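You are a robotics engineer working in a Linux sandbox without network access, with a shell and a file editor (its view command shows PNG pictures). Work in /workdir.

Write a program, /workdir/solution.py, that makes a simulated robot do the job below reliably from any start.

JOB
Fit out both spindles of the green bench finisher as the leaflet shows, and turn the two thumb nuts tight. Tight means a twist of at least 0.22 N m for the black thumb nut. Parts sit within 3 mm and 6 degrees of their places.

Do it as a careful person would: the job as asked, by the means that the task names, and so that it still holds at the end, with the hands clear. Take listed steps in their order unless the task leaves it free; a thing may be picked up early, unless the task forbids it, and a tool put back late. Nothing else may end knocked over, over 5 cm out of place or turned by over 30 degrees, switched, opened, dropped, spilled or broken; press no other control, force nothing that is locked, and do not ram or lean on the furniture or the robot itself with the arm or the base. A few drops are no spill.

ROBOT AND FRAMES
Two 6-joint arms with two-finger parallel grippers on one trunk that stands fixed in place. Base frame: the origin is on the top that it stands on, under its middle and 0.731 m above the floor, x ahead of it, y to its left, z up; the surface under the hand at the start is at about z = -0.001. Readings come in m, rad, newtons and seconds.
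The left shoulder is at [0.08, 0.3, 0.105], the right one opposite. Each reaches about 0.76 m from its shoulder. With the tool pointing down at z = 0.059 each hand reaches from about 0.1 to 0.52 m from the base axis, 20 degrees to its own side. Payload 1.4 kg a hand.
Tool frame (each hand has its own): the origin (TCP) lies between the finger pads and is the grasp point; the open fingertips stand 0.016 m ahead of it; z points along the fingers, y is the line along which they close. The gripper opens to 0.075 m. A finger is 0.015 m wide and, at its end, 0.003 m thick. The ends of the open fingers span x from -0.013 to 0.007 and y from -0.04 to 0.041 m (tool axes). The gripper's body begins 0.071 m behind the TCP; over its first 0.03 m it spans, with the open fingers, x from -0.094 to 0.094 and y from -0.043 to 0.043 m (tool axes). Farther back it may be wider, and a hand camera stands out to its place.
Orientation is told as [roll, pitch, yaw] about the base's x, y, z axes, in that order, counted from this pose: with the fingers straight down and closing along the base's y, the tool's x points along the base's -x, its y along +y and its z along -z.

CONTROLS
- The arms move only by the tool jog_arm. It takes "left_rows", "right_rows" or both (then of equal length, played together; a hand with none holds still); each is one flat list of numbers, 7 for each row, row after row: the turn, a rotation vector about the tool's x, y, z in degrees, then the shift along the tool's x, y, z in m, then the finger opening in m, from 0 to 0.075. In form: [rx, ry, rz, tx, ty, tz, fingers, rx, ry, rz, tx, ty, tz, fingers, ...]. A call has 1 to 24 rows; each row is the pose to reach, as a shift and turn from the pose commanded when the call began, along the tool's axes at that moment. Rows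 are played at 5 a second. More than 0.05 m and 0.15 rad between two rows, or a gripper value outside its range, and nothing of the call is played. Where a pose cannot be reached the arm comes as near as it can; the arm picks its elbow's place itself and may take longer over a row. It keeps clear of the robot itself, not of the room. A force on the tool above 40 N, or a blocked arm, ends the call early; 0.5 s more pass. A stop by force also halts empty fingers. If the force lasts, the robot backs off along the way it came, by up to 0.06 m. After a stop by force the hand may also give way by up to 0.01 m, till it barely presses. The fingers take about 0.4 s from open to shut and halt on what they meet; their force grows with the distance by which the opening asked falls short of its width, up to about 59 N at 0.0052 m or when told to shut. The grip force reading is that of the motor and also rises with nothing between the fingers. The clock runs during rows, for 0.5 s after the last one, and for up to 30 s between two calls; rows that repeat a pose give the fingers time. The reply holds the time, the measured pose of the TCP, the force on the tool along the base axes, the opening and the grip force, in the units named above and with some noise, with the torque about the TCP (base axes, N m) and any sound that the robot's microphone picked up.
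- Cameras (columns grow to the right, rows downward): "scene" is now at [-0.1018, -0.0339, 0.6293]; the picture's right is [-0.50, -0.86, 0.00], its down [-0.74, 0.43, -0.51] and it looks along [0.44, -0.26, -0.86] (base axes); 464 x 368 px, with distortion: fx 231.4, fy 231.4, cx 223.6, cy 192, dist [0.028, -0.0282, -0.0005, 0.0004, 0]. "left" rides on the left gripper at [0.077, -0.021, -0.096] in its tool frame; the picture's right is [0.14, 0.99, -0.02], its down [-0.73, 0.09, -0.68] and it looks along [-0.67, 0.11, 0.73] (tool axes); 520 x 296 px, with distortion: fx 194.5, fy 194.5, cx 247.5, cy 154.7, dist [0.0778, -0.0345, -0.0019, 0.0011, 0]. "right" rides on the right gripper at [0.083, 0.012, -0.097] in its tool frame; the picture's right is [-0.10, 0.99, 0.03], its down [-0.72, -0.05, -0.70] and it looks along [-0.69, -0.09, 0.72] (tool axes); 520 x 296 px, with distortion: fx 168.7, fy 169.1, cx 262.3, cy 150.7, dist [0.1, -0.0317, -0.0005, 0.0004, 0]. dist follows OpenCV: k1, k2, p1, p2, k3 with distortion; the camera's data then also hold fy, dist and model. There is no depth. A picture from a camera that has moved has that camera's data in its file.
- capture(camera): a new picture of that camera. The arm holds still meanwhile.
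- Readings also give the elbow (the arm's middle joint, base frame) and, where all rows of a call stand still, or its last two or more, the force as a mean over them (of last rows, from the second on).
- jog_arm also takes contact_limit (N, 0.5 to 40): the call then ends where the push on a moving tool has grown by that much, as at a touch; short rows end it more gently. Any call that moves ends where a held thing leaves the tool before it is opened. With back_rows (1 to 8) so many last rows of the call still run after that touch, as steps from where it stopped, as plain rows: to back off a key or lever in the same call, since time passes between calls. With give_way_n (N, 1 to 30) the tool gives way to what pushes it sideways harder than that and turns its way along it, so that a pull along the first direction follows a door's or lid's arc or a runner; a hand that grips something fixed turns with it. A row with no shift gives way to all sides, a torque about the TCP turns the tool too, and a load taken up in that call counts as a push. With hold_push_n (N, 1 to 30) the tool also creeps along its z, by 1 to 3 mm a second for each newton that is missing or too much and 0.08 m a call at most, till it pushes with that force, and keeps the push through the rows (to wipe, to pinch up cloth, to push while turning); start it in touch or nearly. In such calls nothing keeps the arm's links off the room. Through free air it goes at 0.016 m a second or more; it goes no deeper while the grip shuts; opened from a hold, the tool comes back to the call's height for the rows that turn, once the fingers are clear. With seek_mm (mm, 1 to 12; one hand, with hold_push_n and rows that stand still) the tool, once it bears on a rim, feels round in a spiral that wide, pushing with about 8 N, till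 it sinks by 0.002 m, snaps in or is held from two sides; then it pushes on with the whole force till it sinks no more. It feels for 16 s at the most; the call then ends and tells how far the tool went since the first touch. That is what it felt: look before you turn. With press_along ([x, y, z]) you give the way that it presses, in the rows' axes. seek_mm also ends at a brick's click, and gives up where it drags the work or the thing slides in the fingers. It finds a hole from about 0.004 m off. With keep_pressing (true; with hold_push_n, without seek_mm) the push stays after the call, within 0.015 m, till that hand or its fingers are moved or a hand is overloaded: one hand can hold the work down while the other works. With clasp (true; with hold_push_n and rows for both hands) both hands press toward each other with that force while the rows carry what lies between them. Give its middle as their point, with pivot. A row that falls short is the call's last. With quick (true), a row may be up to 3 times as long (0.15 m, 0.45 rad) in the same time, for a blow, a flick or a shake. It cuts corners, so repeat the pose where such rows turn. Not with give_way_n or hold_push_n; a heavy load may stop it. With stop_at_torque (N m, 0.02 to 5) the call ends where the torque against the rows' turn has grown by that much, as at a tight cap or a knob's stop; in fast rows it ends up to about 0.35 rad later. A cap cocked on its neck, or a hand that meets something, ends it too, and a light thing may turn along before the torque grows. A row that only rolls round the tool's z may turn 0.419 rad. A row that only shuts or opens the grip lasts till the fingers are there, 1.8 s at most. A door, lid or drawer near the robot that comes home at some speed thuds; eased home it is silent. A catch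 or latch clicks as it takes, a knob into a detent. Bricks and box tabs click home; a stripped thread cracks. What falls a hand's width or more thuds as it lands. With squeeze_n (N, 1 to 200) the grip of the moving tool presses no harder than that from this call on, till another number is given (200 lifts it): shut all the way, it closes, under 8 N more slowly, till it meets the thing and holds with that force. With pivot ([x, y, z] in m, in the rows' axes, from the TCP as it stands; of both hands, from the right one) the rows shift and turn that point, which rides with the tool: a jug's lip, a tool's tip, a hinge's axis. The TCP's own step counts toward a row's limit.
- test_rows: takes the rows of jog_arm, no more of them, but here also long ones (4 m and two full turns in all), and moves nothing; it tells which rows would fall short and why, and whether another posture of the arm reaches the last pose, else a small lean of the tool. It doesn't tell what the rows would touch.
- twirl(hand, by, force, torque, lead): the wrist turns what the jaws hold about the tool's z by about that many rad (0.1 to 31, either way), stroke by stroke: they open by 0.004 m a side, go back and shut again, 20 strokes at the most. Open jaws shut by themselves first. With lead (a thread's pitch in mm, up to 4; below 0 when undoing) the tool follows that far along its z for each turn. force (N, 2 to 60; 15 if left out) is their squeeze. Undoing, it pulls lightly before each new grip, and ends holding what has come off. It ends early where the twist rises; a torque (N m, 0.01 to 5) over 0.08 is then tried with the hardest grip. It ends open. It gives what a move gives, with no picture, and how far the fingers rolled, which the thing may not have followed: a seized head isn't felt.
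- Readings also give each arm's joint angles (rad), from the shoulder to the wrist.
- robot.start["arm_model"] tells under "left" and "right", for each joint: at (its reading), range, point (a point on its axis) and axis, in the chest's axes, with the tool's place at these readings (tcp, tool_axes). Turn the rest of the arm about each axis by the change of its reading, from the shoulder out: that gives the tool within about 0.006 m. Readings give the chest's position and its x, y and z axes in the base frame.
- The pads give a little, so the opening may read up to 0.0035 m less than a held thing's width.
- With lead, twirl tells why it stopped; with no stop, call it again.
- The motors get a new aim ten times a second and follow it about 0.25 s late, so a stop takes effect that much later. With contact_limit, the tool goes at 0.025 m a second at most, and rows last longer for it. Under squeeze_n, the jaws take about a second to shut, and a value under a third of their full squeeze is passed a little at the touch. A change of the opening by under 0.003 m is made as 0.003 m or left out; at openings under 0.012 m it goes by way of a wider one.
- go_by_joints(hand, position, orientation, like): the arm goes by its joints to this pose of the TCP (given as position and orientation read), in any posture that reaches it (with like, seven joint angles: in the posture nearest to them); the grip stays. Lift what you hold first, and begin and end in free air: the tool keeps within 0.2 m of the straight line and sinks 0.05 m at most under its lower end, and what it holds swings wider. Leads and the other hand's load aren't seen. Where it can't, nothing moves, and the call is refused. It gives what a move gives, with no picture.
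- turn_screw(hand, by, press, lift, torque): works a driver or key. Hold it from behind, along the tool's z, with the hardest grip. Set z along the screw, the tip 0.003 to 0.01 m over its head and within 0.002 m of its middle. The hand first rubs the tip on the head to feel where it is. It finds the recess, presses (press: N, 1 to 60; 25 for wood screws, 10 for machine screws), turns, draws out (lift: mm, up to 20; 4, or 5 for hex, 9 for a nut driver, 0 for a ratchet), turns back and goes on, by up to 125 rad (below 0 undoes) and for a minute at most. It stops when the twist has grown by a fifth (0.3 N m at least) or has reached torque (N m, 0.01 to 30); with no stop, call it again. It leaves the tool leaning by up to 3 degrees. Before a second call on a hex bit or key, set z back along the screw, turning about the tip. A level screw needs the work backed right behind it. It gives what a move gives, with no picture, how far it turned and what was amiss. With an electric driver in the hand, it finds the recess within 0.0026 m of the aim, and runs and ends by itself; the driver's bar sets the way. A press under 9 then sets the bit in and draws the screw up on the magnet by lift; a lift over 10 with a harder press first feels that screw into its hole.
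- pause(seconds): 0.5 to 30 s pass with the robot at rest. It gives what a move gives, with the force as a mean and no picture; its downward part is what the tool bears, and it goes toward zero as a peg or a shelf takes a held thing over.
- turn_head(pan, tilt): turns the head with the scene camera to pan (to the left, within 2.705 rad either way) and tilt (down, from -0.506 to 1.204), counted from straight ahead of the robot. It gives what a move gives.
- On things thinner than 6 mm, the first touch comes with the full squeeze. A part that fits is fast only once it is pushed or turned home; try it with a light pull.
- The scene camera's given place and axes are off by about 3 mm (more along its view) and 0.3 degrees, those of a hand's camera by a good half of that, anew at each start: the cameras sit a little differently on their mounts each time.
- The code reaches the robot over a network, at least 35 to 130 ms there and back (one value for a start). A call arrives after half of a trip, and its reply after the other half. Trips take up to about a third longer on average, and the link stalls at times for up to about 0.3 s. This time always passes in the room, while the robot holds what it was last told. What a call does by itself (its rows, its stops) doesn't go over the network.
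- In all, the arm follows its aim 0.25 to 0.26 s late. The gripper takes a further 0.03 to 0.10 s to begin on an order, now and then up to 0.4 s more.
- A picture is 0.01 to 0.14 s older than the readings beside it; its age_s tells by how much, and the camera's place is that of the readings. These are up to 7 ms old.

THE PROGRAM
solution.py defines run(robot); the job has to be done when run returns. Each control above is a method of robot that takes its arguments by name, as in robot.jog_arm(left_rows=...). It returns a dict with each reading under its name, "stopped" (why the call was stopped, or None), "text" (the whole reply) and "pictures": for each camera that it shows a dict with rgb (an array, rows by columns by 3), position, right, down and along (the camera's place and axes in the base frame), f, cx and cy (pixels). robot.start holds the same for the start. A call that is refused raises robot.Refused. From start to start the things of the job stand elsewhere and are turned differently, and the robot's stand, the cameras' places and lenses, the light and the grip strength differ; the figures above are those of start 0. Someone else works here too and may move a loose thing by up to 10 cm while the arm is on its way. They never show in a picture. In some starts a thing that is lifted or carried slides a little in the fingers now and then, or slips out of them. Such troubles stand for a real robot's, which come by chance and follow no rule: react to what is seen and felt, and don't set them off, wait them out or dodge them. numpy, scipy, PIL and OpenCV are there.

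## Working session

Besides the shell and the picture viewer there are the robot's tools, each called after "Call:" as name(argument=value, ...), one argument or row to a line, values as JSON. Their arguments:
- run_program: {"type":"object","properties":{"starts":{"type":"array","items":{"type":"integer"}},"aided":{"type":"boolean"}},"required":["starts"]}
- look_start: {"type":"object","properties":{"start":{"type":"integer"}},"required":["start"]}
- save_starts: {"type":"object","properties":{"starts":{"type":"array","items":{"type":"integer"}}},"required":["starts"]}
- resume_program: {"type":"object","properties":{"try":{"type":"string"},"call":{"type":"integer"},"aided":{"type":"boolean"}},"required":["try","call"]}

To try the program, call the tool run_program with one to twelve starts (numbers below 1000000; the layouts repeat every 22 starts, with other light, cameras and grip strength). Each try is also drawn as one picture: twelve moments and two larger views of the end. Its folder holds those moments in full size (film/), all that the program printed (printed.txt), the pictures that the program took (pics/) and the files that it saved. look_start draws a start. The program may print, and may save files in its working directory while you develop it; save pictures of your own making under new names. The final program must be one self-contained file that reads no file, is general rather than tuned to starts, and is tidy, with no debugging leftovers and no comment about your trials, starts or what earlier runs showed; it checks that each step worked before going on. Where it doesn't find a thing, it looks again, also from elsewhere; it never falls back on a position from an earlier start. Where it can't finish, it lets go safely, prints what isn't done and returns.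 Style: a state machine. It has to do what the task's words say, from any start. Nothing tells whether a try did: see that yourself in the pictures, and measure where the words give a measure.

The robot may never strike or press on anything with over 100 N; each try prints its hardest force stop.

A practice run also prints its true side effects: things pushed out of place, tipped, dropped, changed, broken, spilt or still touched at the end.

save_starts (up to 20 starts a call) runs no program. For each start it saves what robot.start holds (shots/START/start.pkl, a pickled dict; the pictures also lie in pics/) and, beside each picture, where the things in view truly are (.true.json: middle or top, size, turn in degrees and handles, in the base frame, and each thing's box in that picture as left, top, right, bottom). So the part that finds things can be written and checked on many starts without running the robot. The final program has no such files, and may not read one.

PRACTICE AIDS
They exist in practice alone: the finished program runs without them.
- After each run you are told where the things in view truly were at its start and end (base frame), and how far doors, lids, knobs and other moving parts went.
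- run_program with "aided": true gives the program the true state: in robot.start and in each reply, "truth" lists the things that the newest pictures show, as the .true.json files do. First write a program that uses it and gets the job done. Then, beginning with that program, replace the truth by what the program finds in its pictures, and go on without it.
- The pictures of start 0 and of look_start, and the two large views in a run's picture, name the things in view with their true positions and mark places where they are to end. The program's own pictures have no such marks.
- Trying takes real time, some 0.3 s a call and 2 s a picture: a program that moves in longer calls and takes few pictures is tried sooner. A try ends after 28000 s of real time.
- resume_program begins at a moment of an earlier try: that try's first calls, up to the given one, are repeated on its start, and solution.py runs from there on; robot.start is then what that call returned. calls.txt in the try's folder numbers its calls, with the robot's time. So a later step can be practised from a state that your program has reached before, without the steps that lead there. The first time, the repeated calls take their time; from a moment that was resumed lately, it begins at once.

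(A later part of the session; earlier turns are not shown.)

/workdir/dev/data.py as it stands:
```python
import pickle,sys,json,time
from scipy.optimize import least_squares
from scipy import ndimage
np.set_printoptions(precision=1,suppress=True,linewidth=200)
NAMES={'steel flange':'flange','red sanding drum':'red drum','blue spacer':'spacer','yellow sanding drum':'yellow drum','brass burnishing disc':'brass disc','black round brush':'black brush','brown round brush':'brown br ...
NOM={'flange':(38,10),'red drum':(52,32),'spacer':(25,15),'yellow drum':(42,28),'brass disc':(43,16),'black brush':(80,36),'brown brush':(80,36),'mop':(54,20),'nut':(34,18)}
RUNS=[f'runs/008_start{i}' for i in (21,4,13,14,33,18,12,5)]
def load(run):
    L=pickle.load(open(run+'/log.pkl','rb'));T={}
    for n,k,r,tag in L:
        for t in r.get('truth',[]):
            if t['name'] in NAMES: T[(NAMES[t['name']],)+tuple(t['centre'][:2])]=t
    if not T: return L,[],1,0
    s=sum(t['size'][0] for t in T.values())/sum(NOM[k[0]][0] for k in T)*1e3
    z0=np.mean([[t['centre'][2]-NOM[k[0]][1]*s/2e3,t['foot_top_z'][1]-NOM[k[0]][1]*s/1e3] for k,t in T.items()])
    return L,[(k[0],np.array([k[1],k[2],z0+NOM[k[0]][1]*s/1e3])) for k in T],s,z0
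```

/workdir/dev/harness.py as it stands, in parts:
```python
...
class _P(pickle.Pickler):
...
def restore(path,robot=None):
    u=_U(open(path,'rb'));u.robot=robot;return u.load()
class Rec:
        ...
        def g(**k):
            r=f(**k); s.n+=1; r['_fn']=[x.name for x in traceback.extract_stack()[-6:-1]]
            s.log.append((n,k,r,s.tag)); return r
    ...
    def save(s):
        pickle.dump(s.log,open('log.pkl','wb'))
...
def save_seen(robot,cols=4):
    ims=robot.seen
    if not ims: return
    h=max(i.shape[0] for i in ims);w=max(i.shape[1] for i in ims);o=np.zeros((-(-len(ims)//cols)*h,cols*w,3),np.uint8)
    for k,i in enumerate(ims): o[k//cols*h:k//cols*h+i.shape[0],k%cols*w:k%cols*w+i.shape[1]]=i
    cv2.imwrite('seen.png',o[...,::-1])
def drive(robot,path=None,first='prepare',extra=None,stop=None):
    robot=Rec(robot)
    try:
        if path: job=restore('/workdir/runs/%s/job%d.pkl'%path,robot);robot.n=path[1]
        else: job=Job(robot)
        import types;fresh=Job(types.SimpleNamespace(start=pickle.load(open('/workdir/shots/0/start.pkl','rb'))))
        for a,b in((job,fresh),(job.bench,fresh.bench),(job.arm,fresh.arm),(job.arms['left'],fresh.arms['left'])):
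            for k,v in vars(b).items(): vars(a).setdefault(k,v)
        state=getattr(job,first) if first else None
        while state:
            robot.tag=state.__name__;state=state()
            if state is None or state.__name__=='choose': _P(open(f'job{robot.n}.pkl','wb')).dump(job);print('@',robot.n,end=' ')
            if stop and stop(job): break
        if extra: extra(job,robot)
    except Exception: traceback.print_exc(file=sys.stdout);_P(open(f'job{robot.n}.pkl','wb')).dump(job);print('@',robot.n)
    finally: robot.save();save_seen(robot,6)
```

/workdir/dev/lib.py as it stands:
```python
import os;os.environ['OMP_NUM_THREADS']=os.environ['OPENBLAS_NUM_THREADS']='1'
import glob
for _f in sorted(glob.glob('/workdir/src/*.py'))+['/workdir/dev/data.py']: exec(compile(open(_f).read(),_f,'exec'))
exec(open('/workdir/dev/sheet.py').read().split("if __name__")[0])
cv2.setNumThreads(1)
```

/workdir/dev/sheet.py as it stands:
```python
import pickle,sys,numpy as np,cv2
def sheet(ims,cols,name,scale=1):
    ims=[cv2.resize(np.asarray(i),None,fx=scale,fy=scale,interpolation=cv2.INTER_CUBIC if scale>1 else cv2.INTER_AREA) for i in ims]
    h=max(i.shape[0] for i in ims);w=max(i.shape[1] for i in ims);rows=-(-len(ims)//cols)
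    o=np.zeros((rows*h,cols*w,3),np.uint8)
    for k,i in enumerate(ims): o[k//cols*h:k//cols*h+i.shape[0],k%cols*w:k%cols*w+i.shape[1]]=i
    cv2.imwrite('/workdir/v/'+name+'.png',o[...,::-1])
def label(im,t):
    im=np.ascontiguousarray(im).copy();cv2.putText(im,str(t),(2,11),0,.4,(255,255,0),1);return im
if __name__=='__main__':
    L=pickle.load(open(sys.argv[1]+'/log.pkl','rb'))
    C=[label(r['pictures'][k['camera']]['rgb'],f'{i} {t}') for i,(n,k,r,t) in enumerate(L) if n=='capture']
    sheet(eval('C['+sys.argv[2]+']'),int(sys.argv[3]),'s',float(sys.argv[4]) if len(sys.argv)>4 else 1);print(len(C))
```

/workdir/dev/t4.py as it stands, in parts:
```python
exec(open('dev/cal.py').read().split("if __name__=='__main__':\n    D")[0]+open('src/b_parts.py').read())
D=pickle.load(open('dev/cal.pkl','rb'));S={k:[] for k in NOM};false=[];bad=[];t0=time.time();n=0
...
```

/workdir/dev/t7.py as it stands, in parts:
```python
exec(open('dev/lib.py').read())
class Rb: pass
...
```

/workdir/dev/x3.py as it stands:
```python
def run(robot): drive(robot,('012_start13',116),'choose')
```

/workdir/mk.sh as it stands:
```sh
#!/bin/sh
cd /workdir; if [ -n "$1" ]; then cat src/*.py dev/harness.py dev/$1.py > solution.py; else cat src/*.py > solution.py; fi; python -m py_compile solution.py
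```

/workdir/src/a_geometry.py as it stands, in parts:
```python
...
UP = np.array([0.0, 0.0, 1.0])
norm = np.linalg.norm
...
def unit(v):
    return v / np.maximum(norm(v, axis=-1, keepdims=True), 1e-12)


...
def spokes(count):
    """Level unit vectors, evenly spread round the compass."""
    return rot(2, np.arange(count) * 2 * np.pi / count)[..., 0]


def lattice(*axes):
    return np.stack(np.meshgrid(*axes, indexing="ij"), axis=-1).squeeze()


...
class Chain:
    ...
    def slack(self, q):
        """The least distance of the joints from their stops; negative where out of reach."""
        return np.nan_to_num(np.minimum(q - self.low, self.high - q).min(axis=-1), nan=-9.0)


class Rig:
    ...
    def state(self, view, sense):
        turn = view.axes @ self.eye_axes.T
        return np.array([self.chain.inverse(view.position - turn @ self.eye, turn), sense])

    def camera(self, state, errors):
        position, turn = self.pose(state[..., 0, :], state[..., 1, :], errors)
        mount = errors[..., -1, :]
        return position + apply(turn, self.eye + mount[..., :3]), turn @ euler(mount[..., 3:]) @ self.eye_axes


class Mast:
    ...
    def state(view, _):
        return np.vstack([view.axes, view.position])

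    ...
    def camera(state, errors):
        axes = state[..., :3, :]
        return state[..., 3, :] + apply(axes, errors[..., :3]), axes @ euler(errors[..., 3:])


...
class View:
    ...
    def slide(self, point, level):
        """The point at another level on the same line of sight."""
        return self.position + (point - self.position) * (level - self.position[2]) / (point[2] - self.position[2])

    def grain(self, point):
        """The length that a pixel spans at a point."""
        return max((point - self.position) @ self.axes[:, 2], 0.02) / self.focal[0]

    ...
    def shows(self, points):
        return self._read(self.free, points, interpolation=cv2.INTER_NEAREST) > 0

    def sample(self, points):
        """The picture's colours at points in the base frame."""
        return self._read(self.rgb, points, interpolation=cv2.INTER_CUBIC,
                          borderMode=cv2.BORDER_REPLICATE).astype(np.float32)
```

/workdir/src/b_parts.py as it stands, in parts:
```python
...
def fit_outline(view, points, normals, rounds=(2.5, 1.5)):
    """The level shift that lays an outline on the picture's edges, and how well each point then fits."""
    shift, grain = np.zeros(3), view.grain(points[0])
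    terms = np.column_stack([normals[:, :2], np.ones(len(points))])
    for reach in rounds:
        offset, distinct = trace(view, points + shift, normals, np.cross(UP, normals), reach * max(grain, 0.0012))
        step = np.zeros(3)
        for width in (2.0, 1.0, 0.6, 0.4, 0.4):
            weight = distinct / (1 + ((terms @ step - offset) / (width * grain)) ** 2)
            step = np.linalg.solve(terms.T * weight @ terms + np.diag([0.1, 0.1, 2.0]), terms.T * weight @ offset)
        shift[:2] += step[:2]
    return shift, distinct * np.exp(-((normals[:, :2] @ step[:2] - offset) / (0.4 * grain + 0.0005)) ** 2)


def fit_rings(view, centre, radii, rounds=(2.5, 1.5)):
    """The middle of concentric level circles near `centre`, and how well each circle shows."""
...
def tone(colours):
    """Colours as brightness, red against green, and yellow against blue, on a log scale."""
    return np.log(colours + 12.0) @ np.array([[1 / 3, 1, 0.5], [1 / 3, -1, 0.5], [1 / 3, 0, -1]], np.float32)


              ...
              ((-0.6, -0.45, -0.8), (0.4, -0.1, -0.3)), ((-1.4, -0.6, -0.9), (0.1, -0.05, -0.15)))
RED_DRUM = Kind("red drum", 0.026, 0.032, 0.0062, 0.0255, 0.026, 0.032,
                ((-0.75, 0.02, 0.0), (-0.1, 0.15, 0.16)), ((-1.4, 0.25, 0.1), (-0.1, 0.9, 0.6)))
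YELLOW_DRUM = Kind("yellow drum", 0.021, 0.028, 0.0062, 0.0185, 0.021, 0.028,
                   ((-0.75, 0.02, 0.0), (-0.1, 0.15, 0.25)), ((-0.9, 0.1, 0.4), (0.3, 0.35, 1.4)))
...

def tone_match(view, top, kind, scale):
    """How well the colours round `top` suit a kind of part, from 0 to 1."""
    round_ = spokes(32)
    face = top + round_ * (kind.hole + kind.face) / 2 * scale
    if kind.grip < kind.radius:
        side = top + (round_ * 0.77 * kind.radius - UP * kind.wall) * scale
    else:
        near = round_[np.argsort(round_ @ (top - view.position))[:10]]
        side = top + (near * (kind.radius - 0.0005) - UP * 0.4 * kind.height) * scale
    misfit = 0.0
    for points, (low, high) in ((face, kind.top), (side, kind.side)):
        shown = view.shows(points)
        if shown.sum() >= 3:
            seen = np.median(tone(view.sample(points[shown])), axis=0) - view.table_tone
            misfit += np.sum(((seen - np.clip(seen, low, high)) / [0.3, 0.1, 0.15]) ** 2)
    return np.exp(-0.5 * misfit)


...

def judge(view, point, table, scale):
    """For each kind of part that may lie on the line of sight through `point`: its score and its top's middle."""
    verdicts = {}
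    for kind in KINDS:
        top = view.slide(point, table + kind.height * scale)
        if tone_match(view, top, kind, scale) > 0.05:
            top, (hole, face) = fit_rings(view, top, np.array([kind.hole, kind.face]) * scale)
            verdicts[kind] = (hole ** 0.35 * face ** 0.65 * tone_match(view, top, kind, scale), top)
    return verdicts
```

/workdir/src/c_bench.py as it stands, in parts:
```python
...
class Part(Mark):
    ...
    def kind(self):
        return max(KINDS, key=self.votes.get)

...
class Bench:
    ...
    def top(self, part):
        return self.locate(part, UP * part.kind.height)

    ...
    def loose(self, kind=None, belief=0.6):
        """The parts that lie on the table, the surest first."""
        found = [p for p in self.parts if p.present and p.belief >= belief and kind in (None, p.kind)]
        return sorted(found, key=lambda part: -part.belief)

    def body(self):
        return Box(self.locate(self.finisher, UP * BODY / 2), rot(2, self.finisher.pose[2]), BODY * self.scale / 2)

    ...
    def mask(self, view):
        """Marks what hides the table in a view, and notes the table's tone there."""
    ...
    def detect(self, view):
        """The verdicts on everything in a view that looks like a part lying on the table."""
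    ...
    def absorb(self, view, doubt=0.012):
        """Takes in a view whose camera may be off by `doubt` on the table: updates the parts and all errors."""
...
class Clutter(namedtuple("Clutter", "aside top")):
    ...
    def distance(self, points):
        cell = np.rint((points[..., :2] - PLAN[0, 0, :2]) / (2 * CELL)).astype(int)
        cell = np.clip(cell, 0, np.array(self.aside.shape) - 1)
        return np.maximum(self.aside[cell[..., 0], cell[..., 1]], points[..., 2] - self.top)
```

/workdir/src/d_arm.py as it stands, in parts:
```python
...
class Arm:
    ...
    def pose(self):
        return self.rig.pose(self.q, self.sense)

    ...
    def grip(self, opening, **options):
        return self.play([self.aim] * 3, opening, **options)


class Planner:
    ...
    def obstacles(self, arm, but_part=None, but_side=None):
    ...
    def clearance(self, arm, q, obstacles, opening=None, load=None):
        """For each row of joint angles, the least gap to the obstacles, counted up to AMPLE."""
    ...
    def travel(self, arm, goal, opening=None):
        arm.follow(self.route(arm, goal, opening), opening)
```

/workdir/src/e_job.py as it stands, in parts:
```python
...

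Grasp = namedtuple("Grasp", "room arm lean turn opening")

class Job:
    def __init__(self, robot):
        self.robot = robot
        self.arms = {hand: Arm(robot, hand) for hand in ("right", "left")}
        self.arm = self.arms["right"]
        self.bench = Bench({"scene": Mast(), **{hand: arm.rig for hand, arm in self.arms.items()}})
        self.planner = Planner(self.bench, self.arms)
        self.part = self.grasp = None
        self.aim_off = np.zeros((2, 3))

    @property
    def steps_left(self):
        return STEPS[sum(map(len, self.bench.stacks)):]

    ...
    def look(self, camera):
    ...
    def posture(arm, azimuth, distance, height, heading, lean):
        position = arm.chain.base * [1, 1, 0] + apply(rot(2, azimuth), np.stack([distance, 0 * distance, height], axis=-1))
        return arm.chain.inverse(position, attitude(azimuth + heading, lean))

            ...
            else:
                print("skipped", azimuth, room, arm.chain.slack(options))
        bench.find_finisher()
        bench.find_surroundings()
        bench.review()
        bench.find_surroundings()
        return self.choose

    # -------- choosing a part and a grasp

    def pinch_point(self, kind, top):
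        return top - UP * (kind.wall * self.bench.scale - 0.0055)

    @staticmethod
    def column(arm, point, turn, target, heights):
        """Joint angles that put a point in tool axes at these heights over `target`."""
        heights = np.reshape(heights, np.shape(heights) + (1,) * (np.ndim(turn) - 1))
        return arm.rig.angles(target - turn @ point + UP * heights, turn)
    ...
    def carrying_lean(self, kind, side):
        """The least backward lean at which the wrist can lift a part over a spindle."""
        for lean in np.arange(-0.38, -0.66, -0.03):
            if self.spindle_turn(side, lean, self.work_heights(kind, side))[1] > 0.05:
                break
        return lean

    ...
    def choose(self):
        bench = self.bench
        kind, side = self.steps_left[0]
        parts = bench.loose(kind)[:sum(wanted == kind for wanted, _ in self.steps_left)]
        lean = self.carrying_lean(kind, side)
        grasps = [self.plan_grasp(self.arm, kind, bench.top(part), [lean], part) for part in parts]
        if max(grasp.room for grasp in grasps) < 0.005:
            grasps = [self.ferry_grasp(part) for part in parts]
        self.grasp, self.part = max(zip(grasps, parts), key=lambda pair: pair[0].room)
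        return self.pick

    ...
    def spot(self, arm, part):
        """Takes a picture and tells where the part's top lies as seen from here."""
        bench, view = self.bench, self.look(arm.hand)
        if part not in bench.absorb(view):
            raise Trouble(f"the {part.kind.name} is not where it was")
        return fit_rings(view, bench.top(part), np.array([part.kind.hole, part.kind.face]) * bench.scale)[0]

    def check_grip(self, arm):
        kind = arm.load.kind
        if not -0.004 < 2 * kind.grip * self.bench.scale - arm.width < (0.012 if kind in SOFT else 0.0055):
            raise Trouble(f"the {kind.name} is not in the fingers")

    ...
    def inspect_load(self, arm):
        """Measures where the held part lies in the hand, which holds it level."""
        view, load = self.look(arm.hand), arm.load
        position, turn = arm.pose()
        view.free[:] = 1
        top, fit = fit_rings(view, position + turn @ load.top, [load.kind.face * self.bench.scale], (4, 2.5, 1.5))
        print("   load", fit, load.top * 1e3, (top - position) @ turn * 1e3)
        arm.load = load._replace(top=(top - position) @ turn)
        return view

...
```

View /workdir/v/s.png

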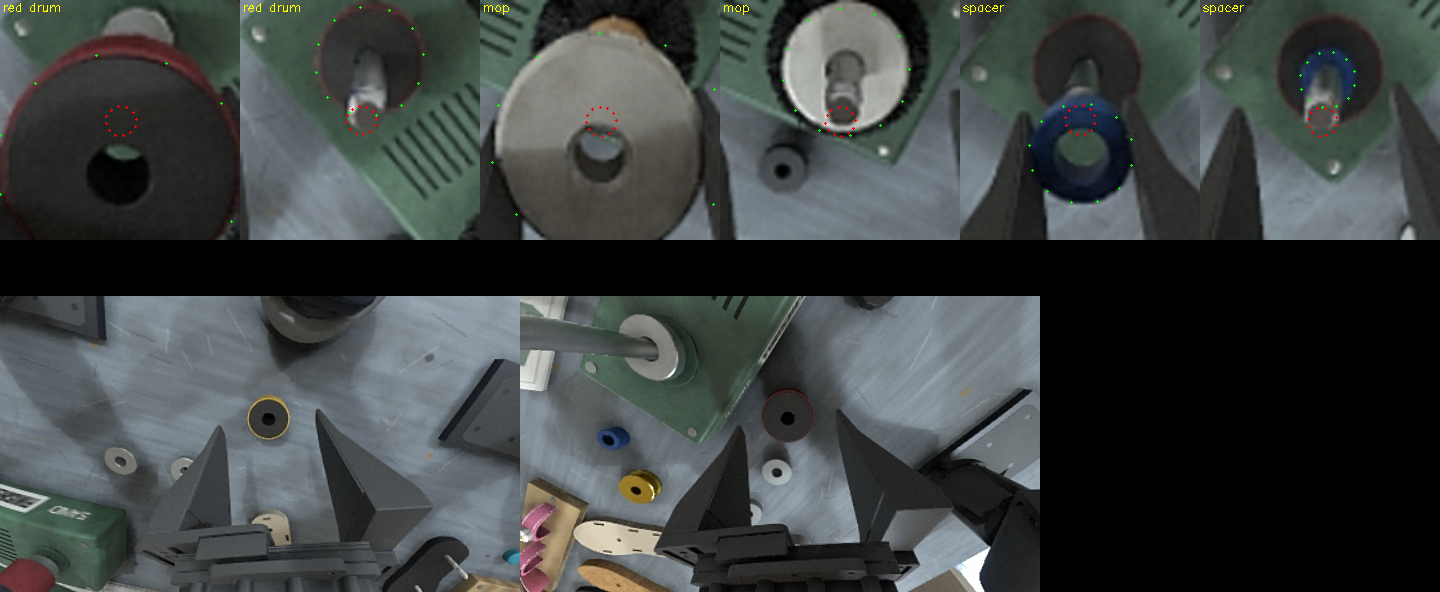

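```bash
cd /workdir; python - <<'E'
s=open('src/b_parts.py').read()
a=s.index('def tone_match');b=s.index('def judge')
s=s[:a]+'''def tone_misfit(view, points, bounds):
    shown = view.shows(points)
    if shown.sum() < 3:
        return 0.0
    seen = np.median(tone(view.sample(points[shown])), axis=0) - view.table_tone
    return np.sum(((seen - np.clip(seen, *bounds)) / [0.3, 0.1, 0.15]) ** 2)


def tone_match(view, top, kind, scale):
    """How well the colours round `top` suit a kind of part, from 0 to 1."""
    ways = spokes(32)
    misfit = tone_misfit(view, top + ways * (kind.hole + kind.face) / 2 * scale, kind.top)
    if kind.grip < kind.radius:
        misfit += tone_misfit(view, top + (ways * 0.77 * kind.radius - UP * kind.wall) * scale, kind.side)
    else:
        rim = top + ways[np.argsort(ways @ (top - view.position))[:10]] * (kind.radius - 0.0008) * scale
        sight = view.position - rim[0]
        wall_pixels = kind.height * (sight @ unit(rim[0] - top)) / sight[2] / view.grain(top)
        misfit += np.clip(wall_pixels / 4, 0.1, 1) * min(
            tone_misfit(view, rim - UP * share * kind.height * scale, kind.side) for share in (0.0, 0.4))
    return np.exp(-0.5 * misfit)


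def ring_finder(view, grid, usable):
    """A function that scores, for a radius, how well a ring of edges runs round each point of a level grid."""
    cell = norm(grid[1, 0] - grid[0, 0])
    flat = cv2.GaussianBlur(np.log(view.sample(grid) + 15), (0, 0), 0.8)
    across, along = cv2.Sobel(flat, -1, 1, 0) / 8, cv2.Sobel(flat, -1, 0, 1) / 8
    a, b, c = (across * across).mean(axis=2), (along * along).mean(axis=2), (across * along).mean(axis=2)
    straight, slanted = (usable * field / (a + b + 0.02 ** 2) for field in (a - b, 2 * c))

    def ring(radius):
        radius = radius / cell
        y, x = np.mgrid[-int(radius + 3):int(radius + 4), -int(radius + 3):int(radius + 4)]
        weight = np.exp(-0.5 * ((np.hypot(x, y) - radius) / 0.7) ** 2)
        kernel = weight / weight.sum() * np.exp(2j * np.arctan2(y, x))
        return cv2.filter2D(straight, -1, kernel.real.copy()) + cv2.filter2D(slanted, -1, kernel.imag.copy())

    return ring


def ring_candidates(view, grid, usable, scale):
    """Places on a level grid that have two concentric rings of edges round them."""
    ring = ring_finder(view, grid, usable)
    hole = np.maximum(ring(0.0048 * scale), ring(0.0063 * scale))
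    rim = np.max([ring(radius * scale) for radius in np.arange(0.0125, 0.03, 0.0015)], axis=0)
    score = np.maximum(hole, 0) * rim * usable
    return grid[(score == ndimage.maximum_filter(score, 13)) & (score > 0.12)]


def find_close(view, top, kind, scale, reach, rises):
    """Finds a part's top face near `top` in a close view, at one of some levels; returns its middle and a score."""
    steps = np.arange(-1, 1, 0.0006 / (kind.face * scale + reach + 0.003)) * (kind.face * scale + reach + 0.003)
    grid = top + lattice(steps, steps, [0.0])
    ring, near = ring_finder(view, grid, view.shows(grid)), norm(grid - top, axis=2) < reach
    best = (top, -1.0)
    for rise in rises:
        zoom = scale * (view.position[2] - top[2]) / (view.position[2] - top[2] - rise)
        score = near * (0.35 * ring(kind.hole * zoom) + 0.65 * ring(kind.face * zoom)) - 5 * abs(rise)
        if score.max() > best[1]:
            i, j = np.unravel_index(score.argmax(), score.shape)
            weight = np.maximum(score[i - 1:i + 2, j - 1:j + 2] - 0.7 * score.max(), 1e-9)
            best = view.slide(np.tensordot(weight, grid[i - 1:i + 2, j - 1:j + 2]) / weight.sum(), top[2] + rise), score.max()
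    return best


'''+s[b:]
open('src/b_parts.py','w').write(s)
s=open('src/e_job.py').read()
s=s.replace("top, fit = fit_rings(view, position + turn @ load.top, [load.kind.face * self.bench.scale], (4, 2.5, 1.5))","keep('load', view, position + turn @ load.top, load.kind, self.bench.scale)\n        top, fit = find_close(view, position + turn @ load.top, load.kind, self.bench.scale, 0.01, np.arange(-0.01, 0.0061, 0.002))")
s=s.replace('print("   load", fit,','print("   load", round(fit, 2),')
open('src/e_job.py','w').write(s)
s=open('dev/harness.py').read()
s+='''KEPT=[]
def keep(*a):
    import copy;KEPT.append([copy.copy(x) for x in a])
'''
s=s.replace("finally: robot.save();save_seen(robot,6)","finally: robot.save();save_seen(robot,6);_P(open('kept.pkl','wb')).dump(KEPT)")
open('dev/harness.py','w').write(s)
s=open('dev/lib.py').read()
s=s.replace("['/workdir/dev/data.py']","['/workdir/dev/data.py','/workdir/dev/harness.py']")
open('dev/lib.py','w').write(s)
E
cat > dev/t8.py <<'E'
exec(open('dev/lib.py').read())
job=restore('runs/013_start13/job283.pkl');B=job.bench;v=B.views[-1];B.mask(v)
for k,t,vv in B.detect(v): print(k.name,t*1e3,{a.name:round(float(b[0]),2) for a,b in vv.items()})
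p=B.loose(YELLOW_DRUM)[0];print(B.top(p)*1e3,{a.name:round(float(b[0]),2) for a,b in judge(v,B.top(p),B.table,B.scale).items()})
for v in B.views[-5:]:
  for p in B.parts:
    t=B.top(p)
    if unit(v.position-t)[2]>.95 and any(s.view is v for s in p.sightings):
        c=fit_rings(v,t,[p.kind.hole*B.scale])[0];rr=np.arange(.004,.03,.00025);g=norm(np.gradient(v.sample(c+spokes(40)[:,None]*rr[:,None]*B.scale),axis=1),axis=2).mean(0)
        print(p.kind.name,[(round(rr[i]*1e3,2),int(g[i])) for i in range(1,len(g)-1) if g[i]>max(g[i-1],g[i+1],4)])
E
python dev/t8.py
```

```text
flange [ 239.5 -173.2    3.5] {'flange': 0.8, 'black brush': 0.06, 'mop': 0.19, 'thumb nut': 0.23}
yellow drum [124.8  -4.3  22.5] {'flange': 0.08, 'red drum': 0.03, 'yellow drum': 0.33, 'thumb nut': 0.08}
[123.9  -4.1  22.5] {'flange': 0.07, 'red drum': 0.03, 'yellow drum': 0.33, 'thumb nut': 0.09}
red drum [(np.float64(6.75), 11), (np.float64(25.0), 6), (np.float64(26.25), 5)]
mop [(np.float64(6.25), 30), (np.float64(8.25), 11), (np.float64(25.25), 9), (np.float64(26.75), 27)]
spacer [(np.float64(6.5), 19), (np.float64(12.25), 7)]
spacer [(np.float64(6.25), 12), (np.float64(12.75), 5)]
```

```bash
cd /workdir; python - <<'E'
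s=open('src/b_parts.py').read()
s=s.replace("0.0062, 0.0185,","0.0062, 0.0195,").replace("0.0062, 0.0255,","0.0062, 0.025,")
s=s.replace("""    return shift, distinct * np.exp(-((normals[:, :2] @ step[:2] - offset) / (0.4 * grain + 0.0005)) ** 2)""","""    step[2] = np.clip(step[2], -0.4 * grain, 0.4 * grain)
    return shift, distinct * np.exp(-((terms @ step - offset) / (0.4 * grain + 0.0005)) ** 2)""")
open('src/b_parts.py','w').write(s)
E
python dev/t8.py | head -2; echo "def run(robot): drive(robot,('013_start13',280),'choose')" > dev/x3.py; ./mk.sh x3
```

```text
yellow drum [124.8  -4.4  22.5] {'flange': 0.18, 'red drum': 0.03, 'yellow drum': 0.9, 'thumb nut': 0.27}
flange [ 239.5 -173.2    3.5] {'flange': 0.81, 'black brush': 0.13, 'mop': 0.19, 'thumb nut': 0.52}
```

Call:
resume_program(
  try="013_start13",
  call=280,
  aided=true,
)

```text
start 13: the program ran to its end; ended at 560 s after 59 calls; force stops 0; side effects: none; picture: runs/014_start13/film.png
truly, at the start (base frame, m): steel flange middle [0.231, -0.089, -0.003], turned -75.0 degrees; red sanding drum middle [0.277, -0.244, 0.009], turned 131.0 degrees; yellow sanding drum middle [0.127, -0.004, 0.007], turned 142.0 degrees; blue spacer middle [0.25, -0.035, 0.0], turned -59.0 degrees; brass burnishing disc middle [0.375, -0.034, 0.0], turned 179.0 degrees; steel flange middle [0.246, -0.461, -0.003], turned -171.0 degrees; steel flange middle [0.24, -0.172, -0.003], turned -138.0 degrees; black round brush middle [0.16, -0.389, 0.011], turned 180.0 degrees; white felt mop middle [0.131, -0.073, 0.002], turned 71.0 degrees; blue spacer middle [0.429, -0.084, 0.0], turned 21.0 degrees; brown round brush middle [0.344, -0.559, 0.011], turned -101.0 degrees; steel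 flange middle [0.173, -0.599, -0.003], turned 23.0 degrees; black thumb nut middle [0.286, -0.377, 0.001], turned -143.0 degrees; black thumb nut middle [0.429, -0.525, 0.001], turned -51.0 degrees; pink heel cup middle [0.462, 0.292, 0.019], turned 0.0 degrees; pink buckle strap middle [0.468, 0.205, 0.024], turned 0.0 degrees
truly, at the end (base frame, m): steel flange middle [0.231, -0.089, -0.003], turned -75.0 degrees; red sanding drum middle [0.387, -0.23, 0.08], turned -131.0 degrees; yellow sanding drum middle [0.387, -0.23, 0.128], turned -3.0 degrees; brass burnishing disc middle [0.375, -0.034, 0.0], turned 179.0 degrees; steel flange middle [0.387, -0.381, 0.058], turned 178.0 degrees; steel flange middle [0.24, -0.172, -0.003], turned -138.0 degrees; black round brush middle [0.387, -0.382, 0.082], turned -14.0 degrees; white felt mop middle [0.387, -0.381, 0.112], turned -5.0 degrees; blue spacer middle [0.387, -0.382, 0.13], turned 102.0 degrees; brown round brush middle [0.212, -0.571, 0.011], turned -120.0 degrees; steel flange middle [0.388, -0.23, 0.058], turned -129.0 degrees; black thumb nut middle [0.286, -0.377, 0.001], turned -143.0 degrees; black thumb nut middle [0.429, -0.525, 0.001], turned -51.0 degrees; right black outsole middle [0.308, 0.295, 0.011], turned 0.0 degrees; pink heel cup middle [0.462, 0.292, 0.019], turned 0.0 degrees; right cork midsole middle [0.308, 0.197, -0.002], turned 0.0 degrees
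grasp yellow drum -0.38 width [41.6 44.4] miss [0.3 1.  0.2]
   load 0.83 [ 7.4 -0.  -9.9] [  5.9  -0.4 -10.5]
   try [0. 0.] [ 0.4 -0.2  2.4] [  0.3  -0.4 -14.8]
   down -90.95291040096288 [  0.2  -0.2 -94.1]
@ 308 grasp brown brush 0.5 width [36.8 38.1] miss [ 3.5 -2.9  2.9]
@ 333 grasp brown brush -0.53 width [36.  38.1] miss [-1.7 -0.4  0.6]
Traceback (most recent call last):
  File "solution.py", line 1319, in drive
    robot.tag=state.__name__;state=state()
                                   ~~~~~^^
  File "solution.py", line 1172, in pick
    arm.follow(over(np.linspace(0.0, 0.07, 6)))
    ~~~~~~~~~~^^^^^^^^^^^^^^^^^^^^^^^^^^^^^^^^^
  File "solution.py", line 851, in follow
    raise Trouble(f"the {self.hand} arm was stopped: {stopped}")
<run_path>.Trouble: the right arm was stopped: stopped in row 7 (right hand): the held thing left the tool; the commanded pose is now the measured one
@ 339
```

```bash
cd /workdir; python - <<'E'
s=open('src/e_job.py').read()
s=s.replace('''        self.aim_off = np.zeros((2, 3))
''','''        self.aim_off = np.zeros((2, 3))
        self.suspicion = np.ones(len(SEARCHED))
        self.searches = self.troubles = 0
''')
s=s.replace('''Grasp = namedtuple''','''SEARCHED = lattice(np.arange(0.02, 0.69, 0.025), np.arange(-0.74, 0.3, 0.025), [0.01]).reshape(-1, 3)

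Grasp = namedtuple''')
s=s.replace('''    # -------- choosing a part and a grasp
''','''    def lose(self, place):
        """Lets the search for a missing part begin round the place where it was last."""
        self.suspicion = 0.01 + np.exp(-(norm((SEARCHED - place)[:, :2], axis=1) / 0.11) ** 2)

    def search(self):
        """Looks from where the most is seen of the places at which a missing part may lie."""
        arm, bench, planner = self.arm, self.bench, self.planner
        self.searches += 1
        if self.searches > 16:
            return self.give_up(f"no {self.steps_left[0][0].name} is to be found")
        places = lattice(np.arange(-1.4, 1.5, 0.15), [0.2, 0.28, 0.36, 0.42, 0.48]).reshape(-1, 2).T
        options = np.vstack([self.posture(arm, *places, 0 * places[0] + height, heading, lean) for height, heading, lean in (
            (0.26, 2.2, -0.65), (0.26, -2.2, -0.65), (0.16, 2.2, -0.4), (0.16, -2.2, -0.4), (0.14, 1.4, -0.1), (0.14, -1.4, -0.1))])
        options = options[arm.chain.slack(options) > 0.04]
        view, sights = self.look(arm.hand), []
        for q in options:
            view.position, view.axes = arm.rig.camera(np.array([q, 0 * q]), arm.rig.errors)
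            rays = unit(view.position - SEARCHED)
            lines = SEARCHED + rays * np.r_[0.0, 0.02:0.2:0.02][:, None, None]
            hidden = np.min([box.distance(lines) for box in (bench.body(), bench.leaflet, bench.rack)], axis=(0, 1)) < 0.008
            sights.append(view.shows(SEARCHED[:, None] + 0.025 * spokes(4)).all(axis=1) * ~hidden * rays[:, 2] ** 3)
        for best in np.argsort(-(sights @ self.suspicion)):
            if planner.clearance(arm, options[best:best + 1], planner.obstacles(arm))[0] > 0.02:
                self.suspicion *= 1 - 0.95 * sights[best] ** 0.5
                planner.travel(arm, options[best])
                break
        bench.absorb(self.look(arm.hand))
        bench.absorb(self.look("scene"))
        return self.choose

    # -------- choosing a part and a grasp
''')
s=s.replace('''        lean = self.carrying_lean(kind, side)
        grasps''','''        if not parts:
            return self.search
        lean = self.carrying_lean(kind, side)
        grasps''')
s=s.replace('''        if part not in bench.absorb(view):
''','''        if part not in bench.absorb(view):
            part.present = False
            self.lose(bench.top(part))
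''')
s+='''
    # -------- when something goes wrong

    def recover(self):
        """Frees the hands, and lets the search begin where a part has left them."""
        for arm in self.arms.values():
            if arm.load:
                arm.grip(arm.opening)
                try:
                    self.check_grip(arm)
                    return self.set_down
                except Trouble:
                    self.lose(arm.pose()[0])
                    arm.load = None
        return self.choose

    def give_up(self, reason):
        print("Stopped:", reason)
'''
open('src/e_job.py','w').write(s)
s=open('dev/harness.py').read()
s=s.replace("robot.tag=state.__name__;state=state()\n","""robot.tag=state.__name__
            try: state=state()
            except Trouble as t:
                print('TROUBLE',robot.n,robot.tag,t);job.troubles+=1;state=job.recover
                if job.troubles>4: raise
""")
open('dev/harness.py','w').write(s)
E
echo "def run(robot): drive(robot,('014_start13',339),'recover')" > dev/x3.py; ./mk.sh x3; python - <<'E'
import pickle
L=pickle.load(open('/workdir/runs/014_start13/log.pkl','rb'))
for l in L[-2:]: print([x for x in l[2]['text'].split('\n') if x.startswith(('right_w','right_g','right_p','sou','stop','hear'))])
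E
```

```text
['right_position: [0.2015, -0.5579, 0.0353]', 'right_wrist_torque: [0.07, -0.04, -0.09]', 'right_width: 0.036', 'right_grip_force: 33.5']
['right_position: [0.2036, -0.5568, 0.1033]', 'right_wrist_torque: [-0.02, 0.02, 0.02]', 'right_width: 0.0', 'right_grip_force: 3.8', 'stopped in row 7 (right hand): the held thing left the tool; the commanded pose is now the measured one']
```

Call:
resume_program(
  try="014_start13",
  call=339,
  aided=true,
)

```text
start 13: the program ran to its end; ended at 991 s after 306 calls; force stops 0; side effects: fn brown14 on the floor; picture: runs/015_start13/film.png
truly, at the start (base frame, m): steel flange middle [0.231, -0.089, -0.003], turned -75.0 degrees; red sanding drum middle [0.277, -0.244, 0.009], turned 131.0 degrees; yellow sanding drum middle [0.127, -0.004, 0.007], turned 142.0 degrees; blue spacer middle [0.25, -0.035, 0.0], turned -59.0 degrees; brass burnishing disc middle [0.375, -0.034, 0.0], turned 179.0 degrees; steel flange middle [0.246, -0.461, -0.003], turned -171.0 degrees; steel flange middle [0.24, -0.172, -0.003], turned -138.0 degrees; black round brush middle [0.16, -0.389, 0.011], turned 180.0 degrees; white felt mop middle [0.131, -0.073, 0.002], turned 71.0 degrees; blue spacer middle [0.429, -0.084, 0.0], turned 21.0 degrees; brown round brush middle [0.344, -0.559, 0.011], turned -101.0 degrees; steel flange middle [0.173, -0.599, -0.003], turned 23.0 degrees; black thumb nut middle [0.286, -0.377, 0.001], turned -143.0 degrees; black thumb nut middle [0.429, -0.525, 0.001], turned -51.0 degrees; pink heel cup middle [0.462, 0.292, 0.019], turned 0.0 degrees; pink buckle strap middle [0.468, 0.205, 0.024], turned 0.0 degrees
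truly, at the end (base frame, m): steel flange middle [0.231, -0.089, -0.003], turned -75.0 degrees; red sanding drum middle [0.387, -0.23, 0.08], turned -131.0 degrees; blue spacer middle [0.471, -0.249, 0.0], turned 39.0 degrees; yellow sanding drum middle [0.387, -0.23, 0.128], turned -6.0 degrees; brass burnishing disc middle [0.375, -0.034, 0.0], turned 179.0 degrees; steel flange middle [0.24, -0.172, -0.003], turned -138.0 degrees; black round brush middle [0.387, -0.382, 0.082], turned -14.0 degrees; white felt mop middle [0.387, -0.381, 0.112], turned -5.0 degrees; blue spacer middle [0.387, -0.382, 0.13], turned 102.0 degrees; black thumb nut middle [0.286, -0.377, 0.001], turned -143.0 degrees; black thumb nut middle [0.429, -0.525, 0.001], turned -51.0 degrees; right black outsole middle [0.308, 0.295, 0.011], turned 0.0 degrees; pink heel cup middle [0.462, 0.292, 0.019], turned 0.0 degrees; right cork midsole middle [0.308, 0.197, -0.002], turned 0.0 degrees; finisher leaflet middle [0.616, -0.306, 0.129], turned -90.0 degrees; pink buckle strap middle [0.468, 0.205, 0.024], turned 0.0 degrees
@ 346 grasp brown brush -0.53 width [36.  38.1] miss [-0.5  0.7  0.9]
   load 0.74 [ 1.5 -0.   5.5] [-0.7  0.1  6.5]
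   try [0. 0.] [ 0.4 -0.1  1.9] [-0.8  0.6 -1.2]
   try [2. 0.] [ 1.6 -0.   2.7] [ 1.8  0.5 -0.5]
   try [1.  1.7] [1.2 1.5 5.3] [1.4 3.3 0.2]
   try [-1.   1.7] [-1.3  2.   4.9] [-1.5  2.  -0.3]
   try [-2.  0.] [-2.1 -0.2  1.5] [-2.7  1.2 -1.4]
   try [-1.  -1.7] [-1.3 -1.5  0.8] [-1.  -1.1 -0.1]
   try [ 1.  -1.7] [ 1.  -1.3  4.9] [ 0.6 -1.  -0.4]
   try [4. 0.] [3.5 0.4 2.6] [ 3.4  0.3 -0.7]
   try [3.2 2.4] [3.  2.4 4. ] [ 2.6  2.6 -0.9]
   try [1.2 3.8] [0.8 4.1 3.2] [ 0.8  4.3 -1.3]
   try [-1.2  3.8] [-1.2  3.5  4.1] [-2.   4.5 -0.6]
   try [-3.2  2.4] [-3.   2.6  5.4] [-3.4  3.6 -1. ]
   try [-4.  0.] [-4.  -0.3  3.9] [-3.8 -0.3 -0.6]
   try [-3.2 -2.4] [-2.9 -2.1  3.7] [-3.4 -2.1 -0.9]
   try [-1.2 -3.8] [-1.5 -3.3  3.3] [-1.3 -3.4 -0.5]
   try [ 1.2 -3.8] [ 1.3 -3.7  5.9] [ 1.3 -3.4 -0.5]
   try [ 3.2 -2.4] [ 3.5 -2.2  3.1] [ 3.4 -3.1 -1.2]
TROUBLE 564 thread the brown brush does not go onto its spindle
TROUBLE 567 set_down the right arm was stopped: stopped in row 7 (right hand): the held thing left the tool; the commanded pose is now the measured one
@ 568 @ 572 @ 576 @ 580 @ 585 @ 591 @ 595 @ 601 @ 606 @ 611 @ 616 @ 620 @ 626 @ 631 @ 635 @ 641 @ 645 Stopped: no brown brush is to be found
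@ 645
```

```bash
cd /workdir; cat > dev/tr.py <<'E'
import pickle,sys
L=pickle.load(open('/workdir/runs/'+sys.argv[1]+'/log.pkl','rb'))
for i,(n,k,r,t) in eval('list(enumerate(L))['+sys.argv[3]+']'):
    T=[(x['centre'],x['tilt'],x['yaw']) for x in r.get('truth',[]) if sys.argv[2] in x['name']]
    print(i,t,r.get('_fn',[''])[-2:][0],r.get('right_position'),r.get('right_width'),r.get('right_ft_force'),T,r['stopped'] or '')
E
python dev/tr.py 015_start13 brown 10:19;python dev/tr.py 015_start13 brown 19:230:30; python - <<'E'
exec(open('dev/lib.py').read())
L=pickle.load(open('runs/015_start13/log.pkl','rb'))
C=[r['pictures']['right']['rgb'] for n,k,r,t in L if n=='capture' and t in('pick','thread')]
sheet([c[:,100:420] for c in C[:2]],2,'s',2)
E
```

```text
10 pick follow [0.2068, -0.5538, 0.0669] 0.052 [-0.2, -0.7, 1.6] [([0.205, -0.557, 0.011], 0, -120.0)] 
11 pick nudge [0.2069, -0.5552, 0.0578] 0.052 [0.2, -0.4, 3.0] [([0.205, -0.557, 0.011], 0, -120.0)] 
12 pick nudge [0.206, -0.5553, 0.0567] 0.052 [1.1, -0.5, 2.2] [([0.205, -0.557, 0.011], 0, -120.0)] 
13 pick follow [0.2069, -0.5558, 0.0459] 0.052 [-0.7, -0.3, 2.8] [([0.205, -0.557, 0.011], 0, -120.0)] 
14 pick nudge [0.2055, -0.5557, 0.0374] 0.052 [0.8, -0.1, 2.5] [([0.205, -0.557, 0.011], 0, -120.0)] 
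15 pick nudge [0.2051, -0.5557, 0.0355] 0.052 [-0.6, 1.4, 2.5] [([0.205, -0.557, 0.011], 0, -120.0)] 
16 pick grip [0.2044, -0.5552, 0.0355] 0.036 [0.4, 0.3, 2.7] [([0.205, -0.556, 0.011], 0, -119.0)] 
17 pick follow [0.209, -0.5509, 0.1136] 0.036 [-0.8, 0.0, -3.9] [([0.207, -0.553, 0.088], 2, -119.0)] 
18 thread follow [0.343, -0.397, 0.3261] 0.036 [-1.4, -1.9, -3.0] [([0.347, -0.416, 0.308], 41, 96.0)] 
19 thread follow [0.3853, -0.3765, 0.275] 0.036 [-2.6, 3.6, -4.0] [([0.384, -0.38, 0.249], 1, 78.0)] 
49 thread nudge [0.3903, -0.3796, 0.2548] 0.036 [0.2, -1.5, 1.5] [([0.388, -0.384, 0.229], 1, 79.0)] 
79 thread nudge [0.3846, -0.3789, 0.2534] 0.036 [-0.6, 1.0, -0.3] [([0.382, -0.381, 0.227], 1, 79.0)] 
109 thread nudge [0.3894, -0.3765, 0.2557] 0.036 [-0.4, -0.3, 2.1] [([0.387, -0.381, 0.23], 0, 79.0)] 
139 thread nudge [0.3864, -0.3743, 0.2545] 0.036 [-1.0, 0.7, 0.6] [([0.384, -0.378, 0.229], 0, 79.0)] 
169 thread nudge [0.3824, -0.3753, 0.2573] 0.036 [1.4, 1.0, 1.7] [([0.381, -0.378, 0.232], 1, 79.0)] 
199 thread nudge [0.3848, -0.3817, 0.2558] 0.036 [0.8, 0.6, 2.2] [([0.383, -0.384, 0.23], 0, 79.0)] 
229 recover grip [0.2073, -0.5422, 0.1129] 0.0 [0.1, -0.7, 1.2] [([0.53, -0.771, -0.719], 0, -104.0)] 
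```

View /workdir/v/s.png

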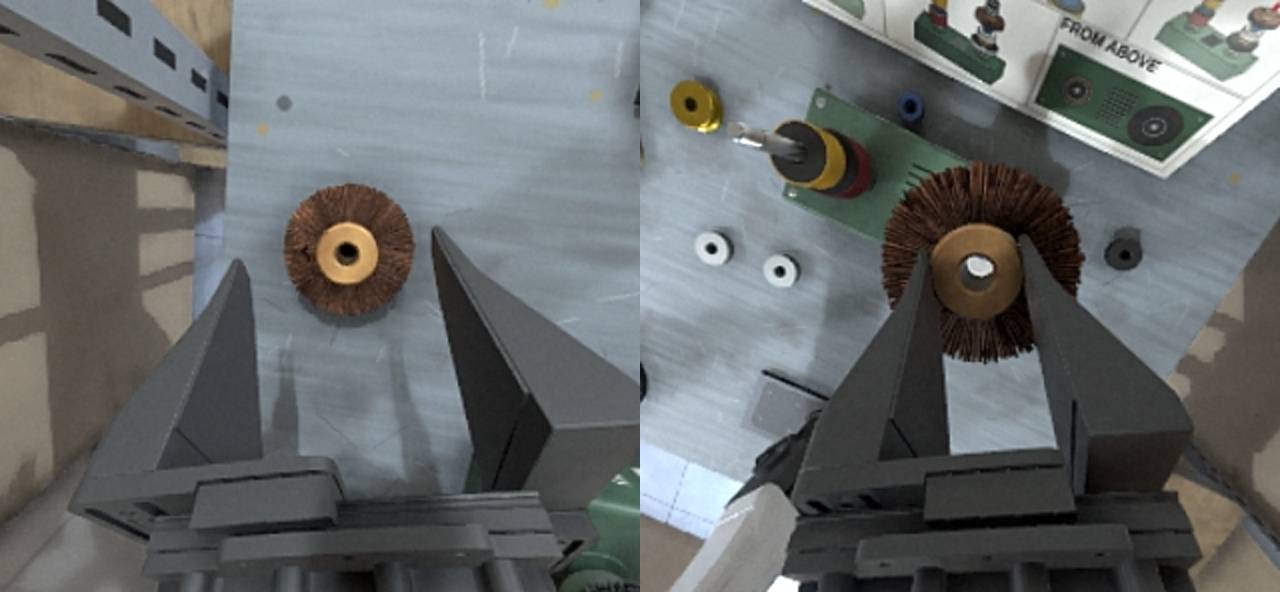

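```bash
cd /workdir; python dev/tr.py 015_start13 brown 20:75 | grep follow | cut -c1-150; python dev/tr.py 015_start13 brown 224:229 | cut -c1-150; python dev/tr.py 014_start13 brown -3: | cut -c1-150
```

```text
21 thread follow [0.3846, -0.3749, 0.2693] 0.036 [3.5, -2.3, 3.2] [([0.384, -0.379, 0.243], 2, 79.0)] 
34 thread follow [0.3845, -0.377, 0.2507] 0.036 [3.7, -2.7, 3.9] [([0.384, -0.381, 0.225], 2, 79.0)] 
35 thread follow [0.3899, -0.3771, 0.2714] 0.036 [1.4, -2.7, 0.9] [([0.389, -0.383, 0.246], 3, 78.0)] 
51 thread follow [0.3871, -0.3766, 0.2517] 0.036 [4.6, -3.6, 3.2] [([0.386, -0.381, 0.226], 2, 79.0)] 
52 thread follow [0.3879, -0.3772, 0.2705] 0.036 [0.5, -1.1, 0.0] [([0.387, -0.381, 0.245], 3, 78.0)] 
58 thread follow [0.3869, -0.3732, 0.2523] 0.036 [2.7, -3.9, 3.4] [([0.385, -0.379, 0.226], 2, 79.0)] 
59 thread follow [0.3865, -0.3748, 0.2697] 0.036 [2.6, -1.3, 1.0] [([0.386, -0.379, 0.244], 4, 79.0)] 
68 thread follow [0.384, -0.3755, 0.2516] 0.036 [4.4, -3.1, 3.6] [([0.383, -0.38, 0.226], 2, 79.0)] 
69 thread follow [0.3852, -0.3761, 0.2692] 0.036 [1.4, 0.7, -1.1] [([0.385, -0.38, 0.244], 4, 79.0)] 
224 thread nudge [0.3902, -0.38, 0.2546] 0.036 [-1.0, -1.9, 1.3] [([0.388, -0.385, 0.229], 0, 79.0)] 
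225 thread follow [0.3889, -0.381, 0.2507] 0.036 [3.1, -3.4, 4.0] [([0.388, -0.385, 0.225], 2, 78.0)] 
226 recover grip [0.3885, -0.3809, 0.2502] 0.036 [4.5, -4.1, 3.7] [([0.387, -0.384, 0.224], 2, 78.0)] 
227 set_down follow [0.2405, -0.4731, 0.1688] 0.036 [1.8, 0.4, 1.5] [([0.249, -0.483, 0.148], 35, -157.0)] 
228 set_down follow [0.2072, -0.5422, 0.1129] 0.0 [-0.8, -0.7, -0.5] [([0.521, -0.764, -0.714], 18, -135.0)] stopped in row 7 (right hand): the held t
57 pick follow [0.2013, -0.5573, 0.0353] 0.0528 [-0.1, -0.4, 4.2] [([0.201, -0.56, 0.011], 0, -118.0)] 
58 pick grip [0.2015, -0.5579, 0.0353] 0.036 [-1.6, 0.9, 3.9] [([0.201, -0.559, 0.011], 0, -119.0)] 
59 pick follow [0.2036, -0.5568, 0.1033] 0.0 [-0.4, 0.1, 1.2] [([0.212, -0.571, 0.011], 0, -120.0)] stopped in row 7 (right hand): the held thing left
```

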